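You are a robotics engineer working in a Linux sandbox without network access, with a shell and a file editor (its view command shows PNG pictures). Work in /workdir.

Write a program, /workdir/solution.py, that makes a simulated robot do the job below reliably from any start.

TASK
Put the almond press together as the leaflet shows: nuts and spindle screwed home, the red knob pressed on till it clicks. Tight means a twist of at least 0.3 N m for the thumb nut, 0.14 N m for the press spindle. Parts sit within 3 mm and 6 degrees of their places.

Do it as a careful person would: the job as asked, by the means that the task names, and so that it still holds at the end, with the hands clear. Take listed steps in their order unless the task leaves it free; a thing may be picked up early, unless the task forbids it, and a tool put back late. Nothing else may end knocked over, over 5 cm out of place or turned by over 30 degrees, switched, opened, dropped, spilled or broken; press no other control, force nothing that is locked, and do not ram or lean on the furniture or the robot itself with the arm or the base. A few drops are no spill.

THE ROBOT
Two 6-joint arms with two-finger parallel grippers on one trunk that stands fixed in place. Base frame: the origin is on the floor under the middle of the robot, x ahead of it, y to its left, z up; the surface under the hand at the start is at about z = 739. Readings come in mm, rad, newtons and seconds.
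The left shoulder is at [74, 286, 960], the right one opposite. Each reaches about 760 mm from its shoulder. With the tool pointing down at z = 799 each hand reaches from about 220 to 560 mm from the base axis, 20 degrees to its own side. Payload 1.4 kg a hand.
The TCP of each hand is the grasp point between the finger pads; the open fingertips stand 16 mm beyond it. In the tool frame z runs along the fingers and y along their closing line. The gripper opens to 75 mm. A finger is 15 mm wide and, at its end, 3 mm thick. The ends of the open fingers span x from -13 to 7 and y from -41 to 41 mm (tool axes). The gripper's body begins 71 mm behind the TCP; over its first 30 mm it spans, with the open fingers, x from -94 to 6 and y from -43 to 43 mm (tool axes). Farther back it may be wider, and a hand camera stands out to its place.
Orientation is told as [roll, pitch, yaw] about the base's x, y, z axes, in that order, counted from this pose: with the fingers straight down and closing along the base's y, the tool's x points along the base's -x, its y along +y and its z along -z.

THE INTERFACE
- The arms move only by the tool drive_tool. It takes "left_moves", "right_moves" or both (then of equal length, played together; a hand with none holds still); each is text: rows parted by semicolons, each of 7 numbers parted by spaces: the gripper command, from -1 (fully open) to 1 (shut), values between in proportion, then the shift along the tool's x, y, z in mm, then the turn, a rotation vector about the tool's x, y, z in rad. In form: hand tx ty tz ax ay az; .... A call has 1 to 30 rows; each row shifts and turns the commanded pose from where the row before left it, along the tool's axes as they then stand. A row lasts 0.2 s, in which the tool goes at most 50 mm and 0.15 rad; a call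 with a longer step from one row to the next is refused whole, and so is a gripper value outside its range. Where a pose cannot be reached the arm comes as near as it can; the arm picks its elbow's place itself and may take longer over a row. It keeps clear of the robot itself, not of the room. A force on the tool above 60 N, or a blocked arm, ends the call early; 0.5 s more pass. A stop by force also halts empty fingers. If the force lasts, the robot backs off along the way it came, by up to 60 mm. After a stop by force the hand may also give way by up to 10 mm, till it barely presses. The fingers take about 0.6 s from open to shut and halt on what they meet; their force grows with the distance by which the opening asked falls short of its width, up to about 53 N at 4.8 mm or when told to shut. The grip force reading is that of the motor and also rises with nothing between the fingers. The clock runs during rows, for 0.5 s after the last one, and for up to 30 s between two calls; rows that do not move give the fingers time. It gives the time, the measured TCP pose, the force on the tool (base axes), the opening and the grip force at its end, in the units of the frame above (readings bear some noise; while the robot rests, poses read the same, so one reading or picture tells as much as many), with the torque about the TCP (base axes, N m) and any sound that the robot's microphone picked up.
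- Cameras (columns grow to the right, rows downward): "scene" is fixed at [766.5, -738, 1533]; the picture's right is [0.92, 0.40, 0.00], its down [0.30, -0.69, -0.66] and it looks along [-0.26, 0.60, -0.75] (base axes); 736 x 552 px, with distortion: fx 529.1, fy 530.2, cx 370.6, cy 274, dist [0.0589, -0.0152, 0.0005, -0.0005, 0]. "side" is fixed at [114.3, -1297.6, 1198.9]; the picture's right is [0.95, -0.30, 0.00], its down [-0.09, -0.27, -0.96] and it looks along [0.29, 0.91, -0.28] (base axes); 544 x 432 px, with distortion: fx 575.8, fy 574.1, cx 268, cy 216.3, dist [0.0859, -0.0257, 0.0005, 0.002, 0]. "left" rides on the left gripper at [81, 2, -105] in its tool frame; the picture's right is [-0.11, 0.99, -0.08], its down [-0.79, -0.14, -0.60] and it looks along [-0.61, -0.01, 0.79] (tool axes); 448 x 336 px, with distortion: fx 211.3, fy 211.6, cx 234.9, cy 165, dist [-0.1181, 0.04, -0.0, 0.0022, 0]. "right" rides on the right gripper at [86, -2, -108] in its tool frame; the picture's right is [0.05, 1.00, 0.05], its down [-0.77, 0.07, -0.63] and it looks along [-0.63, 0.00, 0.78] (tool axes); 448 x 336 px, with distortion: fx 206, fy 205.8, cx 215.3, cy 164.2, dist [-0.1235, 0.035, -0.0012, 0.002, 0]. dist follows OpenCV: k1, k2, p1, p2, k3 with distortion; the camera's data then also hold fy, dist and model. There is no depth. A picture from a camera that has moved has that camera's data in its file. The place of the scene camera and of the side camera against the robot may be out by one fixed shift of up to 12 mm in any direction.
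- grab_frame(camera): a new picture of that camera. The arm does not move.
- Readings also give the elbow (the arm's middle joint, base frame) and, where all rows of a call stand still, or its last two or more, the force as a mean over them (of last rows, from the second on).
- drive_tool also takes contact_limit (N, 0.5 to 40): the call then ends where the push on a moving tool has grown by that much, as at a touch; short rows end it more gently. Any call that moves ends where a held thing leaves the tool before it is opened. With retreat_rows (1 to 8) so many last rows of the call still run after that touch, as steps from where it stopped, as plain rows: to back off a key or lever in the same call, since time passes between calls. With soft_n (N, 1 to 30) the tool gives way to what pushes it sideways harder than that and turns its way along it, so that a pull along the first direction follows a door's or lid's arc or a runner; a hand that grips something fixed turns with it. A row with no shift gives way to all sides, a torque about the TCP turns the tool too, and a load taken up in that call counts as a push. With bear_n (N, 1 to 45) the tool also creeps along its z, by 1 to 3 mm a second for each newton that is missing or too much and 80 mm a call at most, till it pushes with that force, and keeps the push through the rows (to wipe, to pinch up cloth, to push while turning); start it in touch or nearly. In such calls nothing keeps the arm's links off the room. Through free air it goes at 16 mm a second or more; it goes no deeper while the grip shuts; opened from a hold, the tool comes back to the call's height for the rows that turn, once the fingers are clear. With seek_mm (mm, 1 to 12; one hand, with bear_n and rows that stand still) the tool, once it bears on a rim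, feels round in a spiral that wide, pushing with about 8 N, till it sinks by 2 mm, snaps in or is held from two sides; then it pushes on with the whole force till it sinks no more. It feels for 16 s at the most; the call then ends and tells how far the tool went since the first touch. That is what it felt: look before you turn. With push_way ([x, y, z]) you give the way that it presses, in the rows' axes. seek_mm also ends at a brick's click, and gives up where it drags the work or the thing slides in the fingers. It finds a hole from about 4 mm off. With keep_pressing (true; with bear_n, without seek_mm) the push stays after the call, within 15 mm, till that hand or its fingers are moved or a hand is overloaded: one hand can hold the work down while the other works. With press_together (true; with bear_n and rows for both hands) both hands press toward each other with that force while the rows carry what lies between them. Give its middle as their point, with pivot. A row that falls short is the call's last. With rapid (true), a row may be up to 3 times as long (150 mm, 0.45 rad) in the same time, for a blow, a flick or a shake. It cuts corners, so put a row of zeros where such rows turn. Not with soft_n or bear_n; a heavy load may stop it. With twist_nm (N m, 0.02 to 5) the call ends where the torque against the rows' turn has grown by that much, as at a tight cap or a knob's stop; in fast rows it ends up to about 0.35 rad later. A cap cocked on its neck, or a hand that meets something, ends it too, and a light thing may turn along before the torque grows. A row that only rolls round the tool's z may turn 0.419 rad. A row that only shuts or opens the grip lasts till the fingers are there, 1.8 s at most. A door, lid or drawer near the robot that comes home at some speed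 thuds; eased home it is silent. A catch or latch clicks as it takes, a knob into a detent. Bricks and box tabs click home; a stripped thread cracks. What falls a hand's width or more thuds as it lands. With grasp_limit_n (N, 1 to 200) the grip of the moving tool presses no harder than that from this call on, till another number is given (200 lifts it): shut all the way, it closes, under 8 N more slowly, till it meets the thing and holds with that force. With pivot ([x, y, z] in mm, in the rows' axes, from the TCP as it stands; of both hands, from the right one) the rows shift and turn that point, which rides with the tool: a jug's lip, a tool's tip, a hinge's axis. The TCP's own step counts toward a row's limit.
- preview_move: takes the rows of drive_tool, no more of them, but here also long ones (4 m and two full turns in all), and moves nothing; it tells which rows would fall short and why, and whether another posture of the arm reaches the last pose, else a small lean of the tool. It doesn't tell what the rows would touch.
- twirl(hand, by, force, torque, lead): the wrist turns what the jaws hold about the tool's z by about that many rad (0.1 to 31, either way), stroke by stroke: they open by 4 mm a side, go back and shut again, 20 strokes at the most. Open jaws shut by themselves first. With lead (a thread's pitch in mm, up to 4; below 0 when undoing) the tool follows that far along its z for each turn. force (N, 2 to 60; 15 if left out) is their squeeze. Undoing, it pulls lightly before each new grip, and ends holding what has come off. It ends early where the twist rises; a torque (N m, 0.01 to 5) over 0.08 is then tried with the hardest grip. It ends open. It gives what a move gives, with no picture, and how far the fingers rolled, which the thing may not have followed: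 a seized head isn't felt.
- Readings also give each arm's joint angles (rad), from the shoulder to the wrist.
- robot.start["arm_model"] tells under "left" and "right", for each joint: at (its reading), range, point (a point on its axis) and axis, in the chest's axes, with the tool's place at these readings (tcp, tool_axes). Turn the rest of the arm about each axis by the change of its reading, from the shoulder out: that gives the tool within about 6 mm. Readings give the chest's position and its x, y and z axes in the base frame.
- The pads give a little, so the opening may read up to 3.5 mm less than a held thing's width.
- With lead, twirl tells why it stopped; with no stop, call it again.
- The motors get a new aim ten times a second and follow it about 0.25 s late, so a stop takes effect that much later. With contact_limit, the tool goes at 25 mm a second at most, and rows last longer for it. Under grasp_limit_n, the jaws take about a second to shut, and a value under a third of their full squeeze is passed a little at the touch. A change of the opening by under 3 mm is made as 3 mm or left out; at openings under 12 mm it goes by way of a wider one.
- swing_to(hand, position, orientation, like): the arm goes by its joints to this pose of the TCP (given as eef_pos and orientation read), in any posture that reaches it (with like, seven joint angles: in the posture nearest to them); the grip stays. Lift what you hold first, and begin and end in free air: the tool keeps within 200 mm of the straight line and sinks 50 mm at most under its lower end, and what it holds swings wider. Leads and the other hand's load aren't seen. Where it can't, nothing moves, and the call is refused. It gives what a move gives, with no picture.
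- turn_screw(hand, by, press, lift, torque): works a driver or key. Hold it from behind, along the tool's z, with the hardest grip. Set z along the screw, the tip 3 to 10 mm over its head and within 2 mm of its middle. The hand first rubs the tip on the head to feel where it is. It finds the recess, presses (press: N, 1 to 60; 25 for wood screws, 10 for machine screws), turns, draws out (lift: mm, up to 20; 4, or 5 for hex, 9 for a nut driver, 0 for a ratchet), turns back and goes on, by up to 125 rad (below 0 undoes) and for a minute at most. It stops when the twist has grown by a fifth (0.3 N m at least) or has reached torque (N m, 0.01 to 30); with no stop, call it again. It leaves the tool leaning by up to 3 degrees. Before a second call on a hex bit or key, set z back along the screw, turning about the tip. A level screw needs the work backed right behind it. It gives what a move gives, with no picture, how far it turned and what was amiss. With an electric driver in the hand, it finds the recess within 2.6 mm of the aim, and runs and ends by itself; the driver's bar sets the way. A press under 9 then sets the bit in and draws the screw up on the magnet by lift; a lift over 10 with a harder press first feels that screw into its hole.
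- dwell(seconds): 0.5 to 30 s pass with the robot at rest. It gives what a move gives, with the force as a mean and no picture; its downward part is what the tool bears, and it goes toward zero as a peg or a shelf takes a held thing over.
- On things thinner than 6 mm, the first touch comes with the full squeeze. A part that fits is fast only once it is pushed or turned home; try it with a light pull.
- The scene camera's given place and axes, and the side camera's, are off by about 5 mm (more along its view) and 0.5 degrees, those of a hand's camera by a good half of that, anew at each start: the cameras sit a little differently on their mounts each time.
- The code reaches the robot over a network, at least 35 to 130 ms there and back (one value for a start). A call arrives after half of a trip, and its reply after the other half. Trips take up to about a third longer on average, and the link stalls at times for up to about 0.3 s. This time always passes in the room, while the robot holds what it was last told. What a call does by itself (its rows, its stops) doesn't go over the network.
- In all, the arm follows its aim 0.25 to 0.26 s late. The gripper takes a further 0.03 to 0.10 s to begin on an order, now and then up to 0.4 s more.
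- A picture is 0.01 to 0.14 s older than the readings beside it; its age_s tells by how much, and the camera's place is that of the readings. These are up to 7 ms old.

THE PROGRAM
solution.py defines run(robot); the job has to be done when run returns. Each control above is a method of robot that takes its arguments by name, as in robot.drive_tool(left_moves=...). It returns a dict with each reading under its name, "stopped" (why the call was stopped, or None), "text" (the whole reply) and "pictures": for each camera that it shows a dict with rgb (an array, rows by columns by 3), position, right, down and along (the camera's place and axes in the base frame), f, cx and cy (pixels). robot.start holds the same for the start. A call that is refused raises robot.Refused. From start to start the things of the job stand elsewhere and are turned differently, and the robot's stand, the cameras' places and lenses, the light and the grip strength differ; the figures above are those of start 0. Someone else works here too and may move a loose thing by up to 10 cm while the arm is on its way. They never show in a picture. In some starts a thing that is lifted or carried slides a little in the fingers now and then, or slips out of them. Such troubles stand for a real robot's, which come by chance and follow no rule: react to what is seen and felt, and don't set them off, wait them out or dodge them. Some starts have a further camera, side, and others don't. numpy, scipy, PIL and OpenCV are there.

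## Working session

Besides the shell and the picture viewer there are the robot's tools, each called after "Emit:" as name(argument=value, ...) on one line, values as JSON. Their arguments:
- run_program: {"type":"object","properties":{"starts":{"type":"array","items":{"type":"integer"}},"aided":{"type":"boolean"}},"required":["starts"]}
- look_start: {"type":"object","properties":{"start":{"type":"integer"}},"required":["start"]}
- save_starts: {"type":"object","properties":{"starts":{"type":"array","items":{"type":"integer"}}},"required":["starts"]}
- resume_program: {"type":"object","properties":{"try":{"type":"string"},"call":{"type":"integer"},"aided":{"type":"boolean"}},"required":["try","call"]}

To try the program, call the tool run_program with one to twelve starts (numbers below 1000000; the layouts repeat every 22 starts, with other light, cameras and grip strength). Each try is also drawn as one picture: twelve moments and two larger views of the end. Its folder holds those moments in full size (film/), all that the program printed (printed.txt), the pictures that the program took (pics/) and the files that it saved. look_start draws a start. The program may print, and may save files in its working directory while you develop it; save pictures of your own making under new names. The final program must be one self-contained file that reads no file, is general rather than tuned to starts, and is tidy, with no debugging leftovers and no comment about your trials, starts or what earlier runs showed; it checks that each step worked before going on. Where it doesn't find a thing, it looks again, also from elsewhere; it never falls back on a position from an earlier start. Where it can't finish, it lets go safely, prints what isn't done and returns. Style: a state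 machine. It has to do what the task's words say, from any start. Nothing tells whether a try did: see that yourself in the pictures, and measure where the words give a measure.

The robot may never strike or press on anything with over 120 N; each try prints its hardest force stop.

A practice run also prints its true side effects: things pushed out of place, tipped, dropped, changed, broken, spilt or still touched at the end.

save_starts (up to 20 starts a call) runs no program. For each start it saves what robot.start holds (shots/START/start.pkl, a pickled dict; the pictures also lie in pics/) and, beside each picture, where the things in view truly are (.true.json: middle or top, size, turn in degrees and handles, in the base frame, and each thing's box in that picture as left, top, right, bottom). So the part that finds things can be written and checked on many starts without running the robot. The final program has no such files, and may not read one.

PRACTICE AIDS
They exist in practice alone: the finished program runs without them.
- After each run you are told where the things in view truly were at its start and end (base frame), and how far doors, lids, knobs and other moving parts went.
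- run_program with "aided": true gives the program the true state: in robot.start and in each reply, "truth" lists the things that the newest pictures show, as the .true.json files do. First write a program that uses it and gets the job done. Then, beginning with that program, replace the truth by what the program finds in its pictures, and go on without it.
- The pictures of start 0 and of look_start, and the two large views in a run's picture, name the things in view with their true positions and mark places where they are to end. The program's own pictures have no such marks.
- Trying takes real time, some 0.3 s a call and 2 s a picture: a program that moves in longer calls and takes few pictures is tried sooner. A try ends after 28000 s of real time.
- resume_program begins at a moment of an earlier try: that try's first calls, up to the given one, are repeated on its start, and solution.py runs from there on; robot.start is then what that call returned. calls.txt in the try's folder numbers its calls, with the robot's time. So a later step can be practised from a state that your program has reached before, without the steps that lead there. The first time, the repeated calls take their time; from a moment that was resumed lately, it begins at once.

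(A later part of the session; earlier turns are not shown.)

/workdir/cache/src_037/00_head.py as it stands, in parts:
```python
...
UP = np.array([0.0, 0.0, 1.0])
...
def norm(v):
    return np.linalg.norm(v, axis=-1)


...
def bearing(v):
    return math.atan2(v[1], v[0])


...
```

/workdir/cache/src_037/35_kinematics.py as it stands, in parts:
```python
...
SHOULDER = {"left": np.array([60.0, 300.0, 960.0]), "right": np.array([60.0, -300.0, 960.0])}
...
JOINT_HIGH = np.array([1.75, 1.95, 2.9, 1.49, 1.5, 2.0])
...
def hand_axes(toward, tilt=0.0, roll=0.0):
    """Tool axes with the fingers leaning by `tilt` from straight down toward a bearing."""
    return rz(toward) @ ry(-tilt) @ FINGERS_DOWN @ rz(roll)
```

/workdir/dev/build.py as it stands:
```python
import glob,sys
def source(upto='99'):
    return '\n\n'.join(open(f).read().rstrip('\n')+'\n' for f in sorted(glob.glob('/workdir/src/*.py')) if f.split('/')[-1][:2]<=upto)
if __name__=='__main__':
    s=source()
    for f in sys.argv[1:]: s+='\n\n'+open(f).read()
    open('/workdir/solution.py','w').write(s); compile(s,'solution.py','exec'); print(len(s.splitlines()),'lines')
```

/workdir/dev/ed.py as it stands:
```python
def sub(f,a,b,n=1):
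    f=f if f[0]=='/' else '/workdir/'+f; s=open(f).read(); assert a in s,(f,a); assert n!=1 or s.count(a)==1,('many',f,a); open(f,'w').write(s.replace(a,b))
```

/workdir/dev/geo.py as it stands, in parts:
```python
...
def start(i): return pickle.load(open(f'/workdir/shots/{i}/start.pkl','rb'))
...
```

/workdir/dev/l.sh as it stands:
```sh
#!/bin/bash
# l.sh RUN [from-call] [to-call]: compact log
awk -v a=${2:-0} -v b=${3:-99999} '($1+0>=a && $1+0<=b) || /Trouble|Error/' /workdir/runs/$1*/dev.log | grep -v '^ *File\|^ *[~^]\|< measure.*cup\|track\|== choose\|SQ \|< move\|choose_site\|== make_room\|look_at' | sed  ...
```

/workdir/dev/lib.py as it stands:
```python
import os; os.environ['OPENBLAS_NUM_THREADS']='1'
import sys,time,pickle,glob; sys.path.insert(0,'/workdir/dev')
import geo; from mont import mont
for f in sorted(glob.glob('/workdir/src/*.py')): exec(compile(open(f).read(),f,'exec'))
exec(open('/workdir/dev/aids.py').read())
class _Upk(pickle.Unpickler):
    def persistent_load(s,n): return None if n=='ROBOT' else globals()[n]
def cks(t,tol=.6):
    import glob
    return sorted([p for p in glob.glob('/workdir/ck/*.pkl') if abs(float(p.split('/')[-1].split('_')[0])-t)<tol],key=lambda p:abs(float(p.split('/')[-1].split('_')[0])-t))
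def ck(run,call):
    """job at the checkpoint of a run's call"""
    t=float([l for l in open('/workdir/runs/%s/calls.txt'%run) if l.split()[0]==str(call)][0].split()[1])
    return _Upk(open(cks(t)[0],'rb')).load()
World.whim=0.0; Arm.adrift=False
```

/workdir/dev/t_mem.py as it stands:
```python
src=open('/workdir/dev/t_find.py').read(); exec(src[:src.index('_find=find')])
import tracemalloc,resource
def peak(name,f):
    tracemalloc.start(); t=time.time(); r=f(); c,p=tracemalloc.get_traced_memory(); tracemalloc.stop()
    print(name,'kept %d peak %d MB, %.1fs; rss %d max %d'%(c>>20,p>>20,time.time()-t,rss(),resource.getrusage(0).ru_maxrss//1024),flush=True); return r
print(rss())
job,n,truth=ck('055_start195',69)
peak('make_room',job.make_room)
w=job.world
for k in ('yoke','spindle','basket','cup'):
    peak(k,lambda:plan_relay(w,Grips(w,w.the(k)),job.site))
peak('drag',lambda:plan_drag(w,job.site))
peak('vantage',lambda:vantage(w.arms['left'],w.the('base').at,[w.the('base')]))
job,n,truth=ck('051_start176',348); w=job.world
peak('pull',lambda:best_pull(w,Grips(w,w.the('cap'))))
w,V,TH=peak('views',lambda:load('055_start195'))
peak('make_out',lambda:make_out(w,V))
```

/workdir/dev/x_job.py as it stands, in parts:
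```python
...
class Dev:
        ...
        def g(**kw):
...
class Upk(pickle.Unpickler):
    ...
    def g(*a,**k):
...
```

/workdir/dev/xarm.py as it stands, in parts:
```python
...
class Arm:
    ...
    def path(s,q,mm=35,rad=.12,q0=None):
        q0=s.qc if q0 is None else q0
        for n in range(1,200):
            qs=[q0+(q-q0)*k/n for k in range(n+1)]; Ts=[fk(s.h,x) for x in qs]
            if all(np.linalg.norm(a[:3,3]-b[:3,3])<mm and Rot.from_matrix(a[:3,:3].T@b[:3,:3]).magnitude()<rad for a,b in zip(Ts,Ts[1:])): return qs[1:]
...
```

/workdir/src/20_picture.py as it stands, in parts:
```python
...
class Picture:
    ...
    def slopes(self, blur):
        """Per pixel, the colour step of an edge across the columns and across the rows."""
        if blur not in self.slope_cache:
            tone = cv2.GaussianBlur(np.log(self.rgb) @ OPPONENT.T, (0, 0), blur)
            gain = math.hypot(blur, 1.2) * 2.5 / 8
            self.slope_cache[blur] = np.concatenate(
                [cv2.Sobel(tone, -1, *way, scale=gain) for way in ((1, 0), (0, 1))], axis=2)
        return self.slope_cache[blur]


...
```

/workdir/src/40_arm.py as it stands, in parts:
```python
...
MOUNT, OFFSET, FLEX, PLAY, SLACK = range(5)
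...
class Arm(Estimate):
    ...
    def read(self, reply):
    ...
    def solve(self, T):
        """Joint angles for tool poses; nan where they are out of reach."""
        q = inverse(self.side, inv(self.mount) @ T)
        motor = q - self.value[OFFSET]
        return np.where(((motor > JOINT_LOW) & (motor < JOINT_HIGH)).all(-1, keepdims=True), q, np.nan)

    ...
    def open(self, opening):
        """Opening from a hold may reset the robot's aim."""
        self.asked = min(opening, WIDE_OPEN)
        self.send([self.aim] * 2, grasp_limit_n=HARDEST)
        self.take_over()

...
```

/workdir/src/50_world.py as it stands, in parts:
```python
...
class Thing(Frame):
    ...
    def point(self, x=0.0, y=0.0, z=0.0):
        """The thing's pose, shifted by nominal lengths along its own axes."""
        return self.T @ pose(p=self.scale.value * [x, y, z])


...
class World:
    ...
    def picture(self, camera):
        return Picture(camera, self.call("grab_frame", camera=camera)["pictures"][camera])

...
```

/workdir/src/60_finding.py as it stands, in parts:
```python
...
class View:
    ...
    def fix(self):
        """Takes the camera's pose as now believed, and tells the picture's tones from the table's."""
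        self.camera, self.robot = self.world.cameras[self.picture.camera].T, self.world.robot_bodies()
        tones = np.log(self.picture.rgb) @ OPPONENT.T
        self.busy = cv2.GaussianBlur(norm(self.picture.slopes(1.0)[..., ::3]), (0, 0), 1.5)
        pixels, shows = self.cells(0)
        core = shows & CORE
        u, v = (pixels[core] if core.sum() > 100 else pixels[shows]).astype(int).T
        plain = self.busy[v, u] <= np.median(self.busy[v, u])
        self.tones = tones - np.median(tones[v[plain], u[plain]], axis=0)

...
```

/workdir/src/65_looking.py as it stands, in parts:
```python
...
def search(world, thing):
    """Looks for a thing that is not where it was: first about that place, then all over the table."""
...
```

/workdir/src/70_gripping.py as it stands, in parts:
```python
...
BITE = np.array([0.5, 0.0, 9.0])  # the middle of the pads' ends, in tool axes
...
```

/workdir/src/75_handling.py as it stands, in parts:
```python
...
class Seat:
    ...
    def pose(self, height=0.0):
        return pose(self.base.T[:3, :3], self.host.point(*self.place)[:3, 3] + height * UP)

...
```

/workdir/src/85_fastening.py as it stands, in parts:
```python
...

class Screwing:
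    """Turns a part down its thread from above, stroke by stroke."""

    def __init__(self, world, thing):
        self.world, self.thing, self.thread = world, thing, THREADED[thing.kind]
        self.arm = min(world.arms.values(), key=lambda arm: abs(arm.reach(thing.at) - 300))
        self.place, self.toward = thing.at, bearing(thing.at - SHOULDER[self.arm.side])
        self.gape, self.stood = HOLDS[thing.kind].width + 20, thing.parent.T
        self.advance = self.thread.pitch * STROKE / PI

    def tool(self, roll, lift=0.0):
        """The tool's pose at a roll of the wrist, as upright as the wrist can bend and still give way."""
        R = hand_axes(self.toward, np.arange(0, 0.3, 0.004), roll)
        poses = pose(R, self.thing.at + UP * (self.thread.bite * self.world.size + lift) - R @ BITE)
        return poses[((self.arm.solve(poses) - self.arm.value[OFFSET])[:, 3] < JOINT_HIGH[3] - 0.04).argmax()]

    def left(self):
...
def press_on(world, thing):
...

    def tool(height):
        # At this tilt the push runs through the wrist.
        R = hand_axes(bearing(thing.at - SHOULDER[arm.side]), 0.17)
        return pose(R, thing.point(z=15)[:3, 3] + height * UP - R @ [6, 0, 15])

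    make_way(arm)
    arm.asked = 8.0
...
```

```bash
cd /workdir && cat > /tmp/e.py <<'E'
import sys; sys.path.insert(0,'dev')
from ed import sub
p='src/85_fastening.py'
sub(p,'''class Screwing:
''','''def upright(arm, place, spot, axes):
    """Of tool axes that lean ever more, the first at which the wrist can put a spot of the tool's frame at a place
    and still give way. Gives the tool's pose."""
    poses = pose(axes, place - axes @ spot)
    return poses[((arm.solve(poses) - arm.value[OFFSET])[:, 3] < JOINT_HIGH[3] - 0.04).argmax()]


class Screwing:
''')
sub(p,'''        """The tool's pose at a roll of the wrist, as upright as the wrist can bend and still give way."""
        R = hand_axes(self.toward, np.arange(0, 0.3, 0.004), roll)
        poses = pose(R, self.thing.at + UP * (self.thread.bite * self.world.size + lift) - R @ BITE)
        return poses[((self.arm.solve(poses) - self.arm.value[OFFSET])[:, 3] < JOINT_HIGH[3] - 0.04).argmax()]
''','''        """The tool's pose at a roll of the wrist."""
        place = self.thing.at + UP * (self.thread.bite * self.world.size + lift)
        return upright(self.arm, place, BITE, hand_axes(self.toward, np.arange(0, 0.45, 0.004), roll))
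''')
sub(p,'''
    def tool(height):
        # At this tilt the push runs through the wrist.
        R = hand_axes(bearing(thing.at - SHOULDER[arm.side]), 0.17)
        return pose(R, thing.point(z=15)[:3, 3] + height * UP - R @ [6, 0, 15])
''','''    corner, tilts = np.array([6, 0, 15]), np.arange(0.17, 0.5, 0.01)  # at the first, the push runs through the wrist
    R = upright(arm, thing.point(z=32)[:3, 3], corner, hand_axes(bearing(thing.at - SHOULDER[arm.side]), tilts))[:3, :3]

    def tool(height):
        return pose(R, thing.point(z=15)[:3, 3] + height * UP - R @ corner)
''')
sub('src/20_picture.py','''for way in ((1, 0), (0, 1))], axis=2)
''','''for way in ((1, 0), (0, 1))], axis=2, dtype=np.float16)
''')
sub('src/60_finding.py','norm(self.picture.slopes(1.0)[..., ::3])','norm(np.float32(self.picture.slopes(1.0)[..., ::3]))')
E
python3 /tmp/e.py; sed -n 134,152p src/20_picture.py; python3 dev/t_mem.py | tail -2; dev/l.sh 055_start186 170 215 | cut -c1-140;  dev/l.sh 055_start186 640 670 | cut -c1-140; dev/l.sh 055_start186 900 985 | cut -c1-150
```

```text
    def score(self, pixels, blur, pick):
        """For trial pixels (trials, n, 2) of the picked points: how much each lies on a fitting edge."""
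        slopes = self.picture.slopes(blur)
        u, v = np.clip(np.rint(pixels).astype(int), 0, self.picture.size - 1).transpose(2, 0, 1)
        weights = (self.normals[pick, :, None] * self.due[pick, None, :]).reshape(-1, 6).astype(np.float32)
        step = np.einsum("tnc,nc->tn", slopes[v, u], weights)
        step = np.where(self.signed[pick], step, abs(step))
        return step / (abs(step) + 0.5)

    def merit(self, moved):
        """How well the border runs along edges once its pixels are moved, give or take a pixel."""
        jolts = np.array(list(itertools.product((-1, 0, 1), repeat=2)))[:, None]
        u, v = np.clip(np.rint(self.pixels + moved + jolts).astype(int), 0, self.picture.size - 1).transpose(2, 0, 1)
        slopes = self.picture.slopes(1.0)[v, u].reshape(9, -1, 2, 3)
        across, along = (np.einsum("tnic,ni->tnc", slopes, way)
                         for way in (self.normals, self.normals[:, ::-1] * [1, -1]))
        step = np.where(self.signed, (across * self.due).sum(-1), norm(across))
        return ((step - norm(along)) / (norm(across) + norm(along) + 0.1))[:, self.border].mean(1).max()

views kept 99 peak 113 MB, 0.4s; rss 213 max 249
make_out kept 115 peak 129 MB, 43.7s; rss 304 max 303
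 173 364 < still_there (True, 'pan lean 0.0 | relerr [-0.9 -1.4 -0.8] tilt 0'
 176 370 < grasp right miss [0. 0. 0.] open 4.9 tilt 12 q [-0.5 0.8 1.7 0.8 -0.2 1. ] F [-0.3 -0.3 4.1]
 177 372 == fit pan (ck 177) 
 178 372 < still_there (True, 'base lean 0.0 | relerr [-8.2 0.9 -0.6] tilt 0'
 182 392 < carry pan lean 4.4 | relerr [0.3 0.8 0.4] tilt 5 q [1.1 1.1 0.7 1.3 0.2 -1.8]
 184 392 < watch off [-4.6 11.8] h 27.8 F [0.4 2.5 1.7] pan lean 4.4 | relerr [0.3 0.8 0.4] tilt 5
 185 395 == recover pan (ck 185) 
 185 395 > recover TROUBLE the right arm does not reach there
 192 404 == fit pan (ck 192) 
 193 404 < still_there (True, 'base lean 0.0 | relerr [-7.8 1.4 -1. ] tilt 0'
 193 404 == recover pan (ck 192) 
 193 404 > recover TROUBLE the pan cannot be set down as it is held
 200 413 == put_aside pan (ck 200) 
 204 430 < carry pan lean 1.1 | relerr [-1. -2.3 1.3] tilt 1 q [-0.3 0.6 1.8 0.9 -0. 0.2]
 210 438 < still_there (True, 'pan lean 0.0 | relerr [-0.6 -2.1 0.2] tilt 0'
 210 438 < set_down pan lean 0.0 | relerr [-0.6 -2.1 0.2] tilt 0
 210 438 == take pan (ck 209) 
 212 445 < still_there (True, 'pan lean 0.0 | relerr [-1.4 -0.2 0.6] tilt 0'
 215 451 < grasp right miss [0.4 -0.2 0. ] open 3.2 tilt 35 q [-0.2 0.4 2.4 0.6 0.6 1.8] F [-0.1 0. 3.8]
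 641 1132 < lower off [-0.6 -0.9] h -0.6 F [0.6 -0.2 4.7]
 644 1137 == check tube (ck 644) 
 647 1137 < inspect (True, np.True_, 'miss', array([0.2, -0.4, -0.1, 0.2, -0.1, -0.1]), 'tube lean 0.2 | relerr [-0.3 -0.4 -0.2] tilt 0')
 647 1137 == tick_off tube (ck 644) 
 647 1137 == glance_round (ck 644) 
 648 1137 < glance_round 
 648 1137 == take yoke (ck 644) 
 654 1158 < still_there (True, 'yoke lean 0.0 | relerr [0.5 1.3 -1.2] tilt 0'
 657 1163 < grasp left miss [0.1 1. -1. ] open 30.6 tilt 20 q [-0.7 1.2 0.9 0.8 -0.2 -0.5] F [-1.5 -0.3 3.9]
 658 1166 == fit yoke (ck 658) 
 659 1166 < still_there (True, 'base lean 0.0 | relerr [-8.2 0.8 0.8] tilt 0'
 659 1166 == recover yoke (ck 658) 
 659 1166 > recover TROUBLE the yoke cannot be set down as it is held
 661 1168 == fit yoke (ck 661) 
 662 1168 < still_there (True, 'base lean 0.0 | relerr [-8.2 0.8 0.7] tilt 0'
 662 1168 == recover yoke (ck 661) 
 662 1168 > recover TROUBLE the yoke cannot be set down as it is held
 664 1170 == put_aside yoke (ck 664) 
 668 1181 < carry yoke lean 0.5 | relerr [0. 1.2 -0.5] tilt 0 q [0.3 0.7 1.6 0.5 0.1 0.2]
 901 1619 < tighten 0.55 left 0.8 true [932.0, 949.0] yaw -51.0 tilt 0 base [376.0, 174.0] -108.0
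901 0.07 -0.01 0.29 0.29 0.24 0.24 0.19 0.19 0.13 0.13 0.09 0.09 0.34 0.34 0.40 0.40 0.43 0.43 0.48 0.48 0.50 0.50 0.54 0.54 0.62
 902 1622 == tick_off nut (ck 902) 
 902 1622 == glance_round (ck 902) 
 903 1622 < glance_round 
 903 1622 == take nut (ck 902) 
 905 1628 < still_there (True, 'nut lean 0.0 | relerr [-1. -0.1 -1.2] tilt 0'
 910 1637 < grasp left miss [-0. -0.3 0.5] open 27.6 tilt 10 q [0.4 0.3 2.5 0.3 -0.2 -1. ] F [-1. -0.4 -1. ]
 911 1640 [drive_tool] stopped in row 9 (left hand): the held thing left the tool; the commanded pose is now the measured one
 912 1641 == recover nut (ck 912) 
 912 1641 > recover TROUBLE the left arm stopped: stopped in row 9 (left hand): the held thing left the tool; the commanded pose is now the measured o
 917 1647 == locate nut (ck 917) 
 917 1647 > search nut
 924 1661 < weed missing ['nut'] wrong []
 924 1661 < weed missing [] wrong []
 924 1661 < search nut lean 0.0 | relerr [-1.6 -1.7 -2.2] tilt 180
 924 1661 == take nut (ck 923) 
 926 1667 < still_there (True, 'nut lean 0.0 | relerr [-1.2 -2.2 -2.4] tilt 180'
 930 1674 < grasp left miss [-0.7 0.5 0.3] open 27.7 tilt 10 q [0.3 0.4 2.3 0.3 -0.1 -0.9] F [-3.7 -1.2 3.5]
 931 1677 == fit nut (ck 931) 
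 932 1677 < still_there (True, 'base lean 0.0 | relerr [-9.5 0.4 2. ] tilt 0'
 935 1685 < carry nut lean 0.5 | relerr [-3. 1.5 -3.5] tilt 179 q [-0.6 0.5 1.2 1.3 -0. -0.1]
 940 1693 < watch off [1.9 -1.9] h 18.6 F [-7.7 4.8 -4.3] nut lean 0.9 | relerr [-2.6 1.3 -4. ] tilt 179
 946 1698 < watch off [0.7 -0. ] h 9.7 F [-4.6 2.6 -4.6] nut lean 0.1 | relerr [-2.7 1.1 -3.8] tilt 179
 949 1705 < line_up off [0.1 -0.5] h 9.5 F [1.4 -0.7 -0.6]
 950 1708 < dip off [-0.2 -0.3] h 2.3 F [-3.7 2.4 0.4]
 955 1712 < watch off [0.9 -0.3] h 11.6 F [7.9 -5.7 2.4] nut lean 0.7 | relerr [-2.5 0.9 -4. ] tilt 179
 957 1717 < line_up off [0.3 -0.2] h 11.1 F [0.4 -0.8 -0.6]
 958 1720 < dip off [0.3 -0.1] h 1.3 F [-4.5 2.4 1.1]
 961 1727 < lower off [-0.2 0.2] h 1.5 F [1.6 -0.8 7.1]
 962 1728 [drive_tool] heard: thud
 964 1731 == check nut (ck 964) 
 976 1749 < inspect (False, np.True_, 'miss', array([-0.1, 0.1, 0.5, -0. , 0. , 0. ]), 'nut lean 0.0 | relerr [-45.4 -142.7 7.9] tilt 0')
 976 1749 == locate nut (ck 973) 
 976 1749 > search nut
 984 1773 < weed missing ['nut'] wrong []
 984 1773 < weed missing [] wrong []
 984 1773 < search nut lean 0.0 | relerr [-0. 0.4 -1.6] tilt 0
 984 1773 == take nut (ck 983) 
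```

```bash
cd /workdir && python3 - <<'E'
import glob,re
for f in sorted(glob.glob('runs/0[2-5]*/dev.log')):
    L=open(f).read().split('\n'); st=''; out=[]; n=0
    for i,l in enumerate(L):
        m=re.search(r'== (\w+) (\w*)',l)
        if m and m[1]!='recover': st=m[1]+' '+m[2]
        if '< grasp' in l: n+=1; g=re.search(r'open ([\d.]+) tilt (\d+)',l)
        if 'TROUBLE' in l and 'left the tool' in l and 'base' not in st:
            nx=next((re.search(r'tilt (\d+)',x)[1] for x in L[i:i+30] if '< search' in x and 'tilt' in x),'?')
            out.append('%s #%d open %s hand %s row %s -> tilt %s'%(st,n,g and g[1],g and g[2],(re.search(r'row (\d+)',l) or [0,0])[1],nx))
    if out or (n>10 and f>'runs/04'): print(f.split('/')[1],n,out)
E
```

```text
023_start98 18 ['fit sieve #6 open 8.5 hand 10 row 6 -> tilt 0']
026_start104 4 ['pull strainer #4 open 49.1 hand 10 row 9 -> tilt 0', 'pull strainer #4 open 49.1 hand 10 row 11 -> tilt 0']
029_start114 21 ['take spindle #17 open 12.5 hand 55 row 9 -> tilt 82', 'put_aside spindle #18 open 12.7 hand 35 row 9 -> tilt 82']
029_start118 22 ['put_aside spindle #2 open 25.9 hand 10 row 10 -> tilt 82', 'fit pan #10 open 3.5 hand 28 row 8 -> tilt 0']
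035_start125 21 ['take spindle #19 open 26.4 hand 28 row 9 -> tilt 82']
047_start160 15 []
047_start166 20 []
051_start171 22 []
051_start175 15 []
051_start177 15 []
051_start178 16 []
051_start179 18 []
052_start176 10 ['fit cap #1 open 30.0 hand 35 row 8 -> tilt 0']
055_start186 25 ['take nut #19 open 27.6 hand 10 row 9 -> tilt 180', 'take spindle #22 open 25.7 hand 22 row 9 -> tilt 82']
055_start187 17 []
055_start188 19 []
055_start189 25 []
055_start190 18 []
055_start191 23 ['take nut #3 open 27.3 hand 10 row 7 -> tilt 0']
055_start192 23 ['fit spindle #20 open 25.4 hand 32 row 5 -> tilt 82']
055_start193 25 ['put_aside nut #3 open 28.4 hand 12 row 9 -> tilt 0', 'take cup #8 open 52.6 hand 46 row 9 -> tilt 0']
055_start194 17 ['take cap #9 open 29.9 hand 20 row 10 -> tilt 0']
055_start195 2 ['take sieve #2 open 7.8 hand 10 row 8 -> tilt 0']
055_start196 15 []
055_start197 15 []
```

```bash
cd /workdir && python3 - <<'E'
import glob,re
for f in sorted(glob.glob('runs/0[3-5]*/calls.txt')):
    s=''.join({'drive_tool':'d','swing_to':'s','grab_frame':'g'}.get(l.split()[-1],'?') for l in open(f) if l.strip())
    if len(s)>500: print(f.split('/')[1],[m.start() for m in re.finditer('ssd*s',s)][:8],end='; ')
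E
echo; for r in 191:78:90 194:320:333 195:52:64 192:985:1001; do IFS=: read a b c <<< $r; dev/l.sh 055_start$a $b $c | grep -v "==" | cut -c1-150; done; sed -n 82,86p runs/055_start191/calls.txt
```

```text
031_start118 [83, 136, 208]; 035_start116 [871]; 035_start124 [955]; 035_start125 [931]; 035_start127 [95, 743]; 037_start124 [0, 1107, 1110]; 037_start128 [0, 912, 916]; 037_start132 [0, 941, 945]; 037_start140 [0, 92, 121, 1160, 1163]; 038_start155 [0, 916, 920]; 038_start157 [0, 1002, 1005]; 038_start20 [0, 886, 889]; 038_start21 [0, 971, 975]; 039_start156 [0, 514, 1133, 1137]; 039_start158 [0, 1061, 1064]; 039_start20 [0, 1059, 1063]; 039_start21 [0, 997, 1001]; 040_start159 [0, 86, 1039, 1043]; 040_start160 [0, 691, 781, 784]; 040_start161 [0, 953, 1027, 1031]; 040_start162 [0, 952, 1298, 1301]; 042_start162 [0]; 043_start162 [0, 952]; 044_start163 [0, 209, 505, 1123, 1126]; 044_start164 [0, 78, 1251, 1254]; 044_start165 [0, 200, 1066, 1070]; 047_start160 [0, 1002, 1006]; 047_start166 [0, 1310, 1313]; 048_start167 [0, 134, 191, 994, 997]; 048_start169 [0, 677, 1327, 1330]; 048_start170 [0, 519, 1473, 1477]; 050_start171 [0, 902, 905, 909, 912, 915, 918, 921]; 050_start172 [0, 957, 961]; 050_start173 [0, 1055, 1058]; 050_start174 [0, 1023, 1027]; 051_start171 [0, 1140, 1143]; 051_start175 [0, 969, 973]; 051_start177 [0, 886, 890]; 051_start178 [0, 912, 916]; 051_start179 [0, 92, 775, 1357, 1360]; 052_start176 [0, 337, 371, 1079, 1083]; 053_start180 [0, 92]; 053_start181 [0, 962, 966]; 053_start182 [0, 1011, 1015]; 053_start183 [0, 1033, 1037]; 053_start184 [0, 1374, 1377]; 053_start185 [0, 74, 1167, 1170]; 055_start186 [0, 662, 686, 911, 1164, 1367, 1370]; 055_start187 [0, 1005, 1009]; 055_start188 [0, 1094, 1097]; 055_start189 [0, 141, 174, 268, 1194, 1197]; 055_start190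 [0, 1040, 1052, 1066, 1079, 1091, 1103, 1117]; 055_start191 [0, 83, 155, 1262, 1265]; 055_start192 [0, 994, 1198, 1202]; 055_start193 [0, 80, 134, 207, 1696, 1699]; 055_start194 [0, 326, 986, 990]; 055_start196 [0, 986, 990]; 055_start197 [0, 1004, 1008]; 
 78 200 < still_there (True, 'nut lean 0.0 | relerr [-1.3 1. 0. ] tilt 0'
 82 207 < grasp left miss [1.1 0.5 -0.5] open 27.3 tilt 10 q [-0.4 0.5 2.2 0.3 -0. -0.2] F [0.8 0.1 2.1]
 83 210 [drive_tool] stopped in row 7 (left hand): the held thing left the tool; the commanded pose is now the measured one
 84 211 > recover TROUBLE the left arm stopped: stopped in row 7 (left hand): the held thing left the tool; the commanded pose is now the measured one
 89 217 > search nut
 322 618 < still_there (True, 'cap lean 0.0 | relerr [-1.7 0.3 -0.5] tilt 0'
 325 624 < grasp right miss [0.8 -0.3 0.3] open 29.9 tilt 20 q [-0.5 1.1 1.1 0.6 -0. -0.1] F [-2.9 2.1 3.3]
 326 627 [drive_tool] stopped in row 10 (right hand): the held thing left the tool; the commanded pose is now the measured one
 327 628 > recover TROUBLE the right arm stopped: stopped in row 10 (right hand): the held thing left the tool; the commanded pose is now the measured
 332 634 > search cap
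 53 127 < still_there (True, 'sieve lean 0.0 | relerr [-3.5 1. -0.2] tilt 0'
 56 132 < grasp left miss [1.4 0.1 0.1] open 7.8 tilt 10 q [0.7 0.6 1.9 0.4 -0. -0. ] F [-1. -1.9 2.6]
 57 135 [drive_tool] stopped in row 8 (left hand): the held thing left the tool; the commanded pose is now the measured one
 58 136 > recover TROUBLE the left arm stopped: stopped in row 8 (left hand): the held thing left the tool; the commanded pose is now the measured one
 63 141 > search sieve
 986 1856 < still_there (True, 'spindle lean 81.7 | relerr [0.1 -1.2 -0.9] tilt 82'
 991 1865 < grasp right miss [0.1 -0.7 0.8] open 25.4 tilt 32 q [-0.6 1.1 1.2 1.2 -0.4 0.9] F [-6.6 7.5 2.3]
 993 1868 < still_there (True, 'base lean 0.0 | relerr [0.2 -2.5 -1.6] tilt 0'
 994 1870 [drive_tool] stopped in row 5 (right hand): the held thing left the tool; the commanded pose is now the measured one
 995 1871 > recover TROUBLE the right arm stopped: stopped in row 5 (right hand): the held thing left the tool; the commanded pose is now the measured
1000 1877 > search spindle
82 207.3 s drive_tool
83 209.8 s drive_tool
84 210.6 s swing_to
85 211.4 s swing_to
86 212.6 s drive_tool
```

```bash
cd /workdir; sed -n 73,325p src/60_finding.py
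```

```text
    """A measure of the views' pixels, as a mean over the cells of a level plane, and which cells were seen."""
    total, count = np.zeros((2, *CELLS.shape[:2]), np.float32)
    for view in views:
        pixels, shows = view.cells(height)
        total += shows * cv2.remap(measure(view), pixels, None, cv2.INTER_LINEAR)
        count += shows
    return total / np.maximum(count, 1), count > 0


class Top:
    """The table's top, from the straight steps in tone that its near edge and its ends make."""

    def __init__(self, views):
        oddness, seen = overhead(views, 0, View.oddness)
        tones = (overhead(views, 0, lambda view: view.tones @ weights)[0] for weights in np.diag(TONE_WEIGHTS))
        blurred = [ndimage.gaussian_filter(cells, 1.5) for cells in (1.0 * seen, *tones)]
        slopes = np.array(np.gradient(blurred[1:] / (blurred[0] + 1e-3), axis=(1, 2))) * ndimage.binary_erosion(seen)
        places = np.arange(-1100, 1100, CELL)

        def rises(across, chosen, slope_across, slope_along):
            edges = np.clip((slope_across - 2 * slope_along) / 0.03, 0, 1)
            edge, odd, count = (np.histogram(across[chosen], places, weights=cells[chosen])[0]
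                                for cells in (edges, oddness, 1.0 * seen))
            outer, inner = (np.mean([np.roll(odd / np.maximum(count, 1), -k) for k in steps], axis=0)
                            for steps in (range(1, 4), range(-9, -2)))
            return edge * (0.25 + np.maximum(outer - 1.5 * inner, 0))

        fits = []
        for yaw in np.radians(np.arange(-30, 31)):
            u, v = np.moveaxis(CELLS @ rz(yaw)[:2, :2], -1, 0)
            slope_u, slope_v = norm(np.einsum("dcxy,de->exyc", slopes, rz(yaw)[:2, :2]))
            near_rises = rises(-u, abs(v - v[CORE].mean()) < 550, slope_u, slope_v) * (abs(places[1:] + 220) < 120)
            near = -places[near_rises.argmax()]
            left, right = (rises(s * v, abs(u - near - 250) < 230, slope_v, slope_u) for s in (1, -1))
            widths = places[1:, None] + places[1:]
            ends = (left[:, None] + right) * (abs(widths - TABLE_WIDTH) < 0.05 * TABLE_WIDTH)
            i, j = np.unravel_index(ends.argmax(), ends.shape)
            fits.append((near_rises.max() + ends.max(), yaw, near, places[i], -places[j]))
        _, self.yaw, self.near, self.left, self.right = max(fits)

    def walls(self):
        """What may stand beyond the table's ends and its back."""
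        back, high = self.near + TABLE_DEPTH, (0, 2000)
        spans = (((0, back), (self.left, self.left + 200)), ((self.near, back), (self.right - 250, self.right - 50)),
                 ((back, back + 200), (self.right, self.left)))
        return [Body([box(TABLE, *span, high, False)], pose(rz(self.yaw))) for span in spans]

    def inside(self, points):
        """How far points lie within the top's edges."""
        u, v = np.moveaxis(np.asarray(points)[..., :2] @ rz(self.yaw)[:2, :2], -1, 0)
        return np.min([u - self.near, self.near + TABLE_DEPTH - u, self.left - v, v - self.right], axis=0)


def resting(kind):
    return SPINDLE_LYING if kind == "spindle" else np.eye(4)


def likely_poses(world, views, kind):
    """Poses on the table at which a patch of this kind's colour and size stands out most."""
    height, halves, yaws = PATCHES[kind]
    motley = kind == "base" and any(part.seat for part in world.things)
    like, seen = overhead(views, height, View.oddness if motley else lambda view: view.likeness(kind))
    n = round(norm(halves) / CELL) + 6
    around = CELL * np.stack(np.mgrid[-n:n + 1, -n:n + 1], -1)
    in_patch = shift(y={"leaflet": -50, "base": -10}.get(kind, 0)) @ resting(kind)
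    margins = np.minimum(world.top.inside(CELLS), world.top.inside(CELLS + 80 * heading(world.top.yaw)[:2]))
    on_top = margins > (5 if kind == "spindle" else -25)  # the grey floor beyond the edge looks like steel
    if motley:  # a press that is half built has not got far from where it was last seen
        on_top &= norm(CELLS - world.the(kind).at[:2]) < 160
    if kind == "leaflet":
        on_top, yaws = (world.top.inside(CELLS) > 100) & (world.top.inside(CELLS - [450, 0]) > 0), yaws + world.top.yaw
    for yaw in yaws:
        local = around @ rz(yaw)[:2, :2]
        beyond = norm(around) - halves if len(halves) == 1 else (abs(local) - halves).max(-1)
        inner, outer = np.float32(beyond <= 1), np.float32((beyond > 1) & (beyond < 27))
        if kind == "leaflet":
            outer *= local[..., 1] < -20
        like_in, like_out, seen_in, seen_out = (cv2.filter2D(np.float32(cells), -1, kernel / kernel.sum())
                                                for cells in (like, seen) for kernel in (inner, outer))
        merit = on_top * (like_in / (seen_in + 0.3) - (like_out + 0.02) / (seen_out + 0.05))
        for _ in range(8 if len(yaws) == 1 else 1 if kind in ("leaflet", "holder") else 3):
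            spot = CELLS[np.unravel_index(merit.argmax(), merit.shape)]
            yield merit.max(), pose(rz(yaw), [*spot, world.level]) @ in_patch
            merit[norm(CELLS - spot) < 35] = 0


class Guess:
    """A pose at which a thing might be, and how well the views bear it out."""

    def __init__(self, thing, T, views, patch=0.0, size=None):
        self.thing, self.T, self.views, self.patch, self.merit = thing, T, views, patch, 0.0
        self.size = size or thing.scale.value[0]

    def outlines(self, view):
        """What ought to show in a view of the thing, and of the bold parts that are fitted on it."""
        own = Body(SHAPES[self.thing.kind], self.T, self.size)
        if not view.picture.within(view.picture.project(apply(inv(view.camera), own.middle)), -0.5 * own.extent):
            return []
        fitted = {part.body(self.T @ part.value): part.kind for part in view.world.things if part.parent is self.thing}
        outlines = [Outline(view.picture, view.camera, body, view.known + [b for b in (own, *fitted) if b is not body])
                    for body in (own, *fitted) if body is own or fitted[body] in BOLD]
        return [outline for outline in outlines if outline.border.sum() >= 6]

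    def best_views(self, count):
        worth = {view: sum(o.border.sum() * o.shown ** 2 for o in self.outlines(view)) for view in self.views}
        return sorted(filter(worth.get, worth), key=worth.get, reverse=True)[:count]

    def improve(self, views, across, turn, growth, rng):
        """Takes the pose and size nearby that fit some views best."""
        self.views, self.merit = views, 0.0
        outlines = [outline for view in views for outline in self.outlines(view)]
        if outlines:
            sigmas = np.array([across, across, 0, 0, 0, turn, growth])
            modes = np.diag(sigmas)[:, sigmas > 0]
            motions = [np.dstack([outline.motion(self.T[:3, 3]), outline.growth(self.T[:3, 3])]) @ modes
                       for outline in outlines]
            drawn = best_draw(outlines, motions, rng)
            self.T, self.size = nudge(self.T, modes[:6] @ drawn), self.size * (1 + modes[6] @ drawn)
            weights = np.array([outline.shown ** 2 for outline in outlines])
            merits = [outline.merit(motion @ drawn) for outline, motion in zip(outlines, motions)]
            self.merit = weights @ merits / (weights.sum() + 0.2) + 0.3 * self.patch
        return self


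def find(world, thing, views, least):
    """Looks for a thing all over the table, and notes where it is if a guess has at `least` this merit."""
    rng, holder = world.rng, world.the("holder")
    turn, growth = (0.015, 0.04) if thing.kind == "leaflet" else (0.06 * (len(PATCHES[thing.kind][2]) > 1), 0)
    if thing.kind == "tube":
        likely, doubt = [(0.5, holder.point(*seat)) for seat in HOLDER_SEATS if holder.found], 2
    else:
        likely, doubt = list(likely_poses(world, views, thing.kind)), 16 if turn else 7
    likely = [(patch, T) for patch, T in likely if patch > 0.03 and not overlaps(world, thing, T, -8)]
    likely = [(patch, T) for patch, T in likely if patch > 0.3 * max(patch for patch, _ in likely)]
    if not turn and thing.kind != "tube":
        likely += [(patch, pose(p=16 * heading(k * PI / 2)) @ T) for patch, T in likely[:2] for k in range(4)]
    if thing.kind == "basket":  # its height smears its patch
        likely += [(patch, pose(p=32 * heading(k * PI / 4)) @ T) for patch, T in likely[:4] for k in range(8)]
    if thing.kind in ("yoke", "holder", "leaflet"):
        boldest = sorted(likely, key=lambda pair: -pair[0])[:2]
        likely += [(patch, T @ shift(along)) for patch, T in boldest for along in (-90, -60, -30, 30, 60, 90)]
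    if world.top.inside(thing.at) > 0:  # it may lie where it was last seen after all
        last = thing.T @ inv(resting(thing.kind))
        likely.append((0.1, pose(rz(bearing(last[:, 0])), [*last[:2, 3], world.level]) @ resting(thing.kind)))
    for view in views:
        view.known = view.screens()
    guesses, chosen = [], {}
    for patch, T in likely:
        cell = tuple(thing.body(T).middle[:2] // 60)
        if cell not in chosen:
            chosen[cell] = Guess(thing, T, views).best_views(6)
        guess = Guess(thing, T, views, patch).improve(chosen[cell][:2], doubt, 1.5 * turn, growth, rng)
        guesses.append((guess, chosen[cell]))
    guesses = sorted((pair for pair in guesses if not overlaps(world, thing, pair[0].T)), key=lambda p: -p[0].merit)
    thing.hunches = [thing.body(guess.T).middle for guess, _ in guesses]
    guesses = [guess.improve(shown, 2 + 100 * growth, turn / 3, growth / 2, rng) for guess, shown in guesses[:5]]
    best = max(guesses, key=lambda guess: guess.merit, default=None)
    if best and thing.kind == "leaflet":
        best = slide_along(world, best)
    if best and thing.kind == "pan":
        best = turn_spout(world, best)
    if best and best.merit >= least + CRISPNESS.get(thing.kind, 0):
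        thing.put(world.table, best.T, flat(60, turn))
        thing.found, thing.scale.value = True, np.array([best.size])
    return thing.found


def slide_along(world, best):
    """Tries the leaflet all along its foot and at several sizes, since its pictures' frames look like its edges."""
    def worth(guess):
        body = Body(SHAPES["leaflet"], guess.T, guess.size)
        return guess.merit - 0.15 * any(other.body().distance(body.skin()).min() < -8 for other in world.known())

    for step in (30, 22, 30, 14):
        guesses = [Guess(best.thing, best.T @ shift(k * step), best.views, best.patch, size)
                   for k in range(-6, 7) for size in (0.94, 1, 1.06)]
        best = max(best, *(guess.improve(guess.views, 8, 0.025, 0.015, world.rng) for guess in guesses), key=worth)
    return best


def turn_spout(world, best):
    """Tries the pan's spout all the way round, since some views hide it."""
    guesses = [Guess(best.thing, T, best.views, best.patch) for T in best.T @ spins(36)]
    return max((guess.improve(guess.views, 2, 0.05, 0, world.rng) for guess in guesses), key=lambda guess: guess.merit)


def overlaps(world, thing, T, room=-2.0):
    body = thing.body(T)
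    points = body.middle[None] if thing.kind in ("tube", "leaflet") else np.vstack([body.middle, body.skin()])
    others = [other.body() for other in world.known() if (thing.kind, other.kind) != ("holder", "tube")]
    return any(other.distance(points).min() < room or norm(other.middle - body.middle) < 25 for other in others)


def calibrate(world, views):
    """Fits the known things to the views, which tells how the cameras and the arms truly stand.

    Returns each thing's qualities of fit.
    """
    now, record = world.reply, collections.defaultdict(list)
    if any(view.settled for view in views if view.picture.camera != "scene"):
        world.belief.fade()  # the same pictures must not count twice
    for view in views:
        world.read(view.reply)
        arm = world.arms.get(view.picture.camera)
        if arm:
            world.fit(view.picture, [Finger(arm, s) for s in (-1, 1)])
        before = world.belief.save()
        qualities = world.anchor(view.picture, roam=0 if view.settled else np.inf)
        weights = [3 if thing.kind == "base" else 1 for thing in qualities]
        if np.dot(weights, [quality - 0.5 for quality in qualities.values()]) < 0.6:
            world.belief.restore(before)
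        else:
            view.settled = True
            for thing, quality in qualities.items():
                record[thing].append(quality)
    for view in views:
        world.read(view.reply)
        view.fix()
    world.read(now)
    return record


def weed(world, views):
    """Forgets the loose things that the views do not bear out."""
    for thing, qualities in calibrate(world, views).items():
        if thing.parent is world.table and np.mean(qualities) < 0.36:
            thing.found = False


def missing(world, kinds=tuple(PATCHES)):
    return [thing for kind in kinds for thing in world.all(kind) if not thing.found]


def make_out(world, views):
    """Finds the bold things in the fixed camera's views, sets the other views by them, and finds the rest."""
    def richness(view):
        shown = sum(Outline(view.picture, view.camera, thing.body(), view.robot).shown for thing in world.known())
        return shown + 100 * (view.picture.camera == "scene")

    for cameras, kinds, least in (("scene", BOLD, 0.42), ("scene left right", PATCHES, 0.36),
                                  ("scene left right", PATCHES, 0.26)):
        if missing(world, kinds):
            world.top = Top([view for view in views if view.picture.camera != "side"])
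            world.walls = world.top.walls()
            for nut in world.all("nut"):
                nut.found &= world.the("yoke").found  # the yoke's boss looks like a nut
            for thing in missing(world, kinds):
                find(world, thing, [view for view in views if view.picture.camera in cameras], least)
            weed(world, sorted(views, key=richness, reverse=True))
            if cameras == "scene" and world.the("pan").parent is world.table:
                world.the("pan").found = False  # one viewpoint does not tell how it is turned
```

```bash
cd /workdir && python3 dev/build.py && python3 dev/lint.py && timeout 500 python3 dev/t_find.py 160 166 168 190 2>&1 | cut -c1-200 | tail -8; python3 dev/build.py dev/x_job.py
```

```text
2774 lines
unused local edges eye
2774 lines; over 120: 0 over 125: 0 over 130: 0 max 120
160 22s ds 0.001 z -0.3 err [ 3. -2.] [1.5 1.1] leaf [6. 4.] 0.97 0.51 missing [] wrong [] top 6 230 460
166 26s ds 0.003 z -2.9 err [-0. -3.] [0.9 0.8] leaf [nan nan] 0.98 0.45 missing ['basket'] wrong [] top 7 275 755
168 30s ds -0.001 z -2.4 err [-0.  1.] [0.9 1.6] leaf [nan nan] 0.92 0.59 missing [] wrong [] top 1 285 800
190 24s ds 0.002 z -3.5 err [-2. -0.] [0.6 1.7] leaf [nan nan] 0.96 0.62 missing [] wrong [] top 2 285 790
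2869 lines
```

```bash
cd /workdir && ls dev/stop.py 2>/dev/null; python3 dev/build.py && python3 dev/lint.py; wc -l solution.py
```

```text
2774 lines
unused local edges eye
2774 lines; over 120: 0 over 125: 0 over 130: 0 max 120
2774 solution.py
195 = OOM kill (all starts of a call run at once; planner peak 490MB) -> chunk effort()
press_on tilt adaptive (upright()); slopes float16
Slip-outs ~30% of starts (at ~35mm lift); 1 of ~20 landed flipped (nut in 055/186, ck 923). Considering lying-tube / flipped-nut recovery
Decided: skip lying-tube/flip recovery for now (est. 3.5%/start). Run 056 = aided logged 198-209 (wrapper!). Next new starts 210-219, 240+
```

```bash
cd /workdir && cp solution.py cache/solution_056.py
```

```text
(no output)
```

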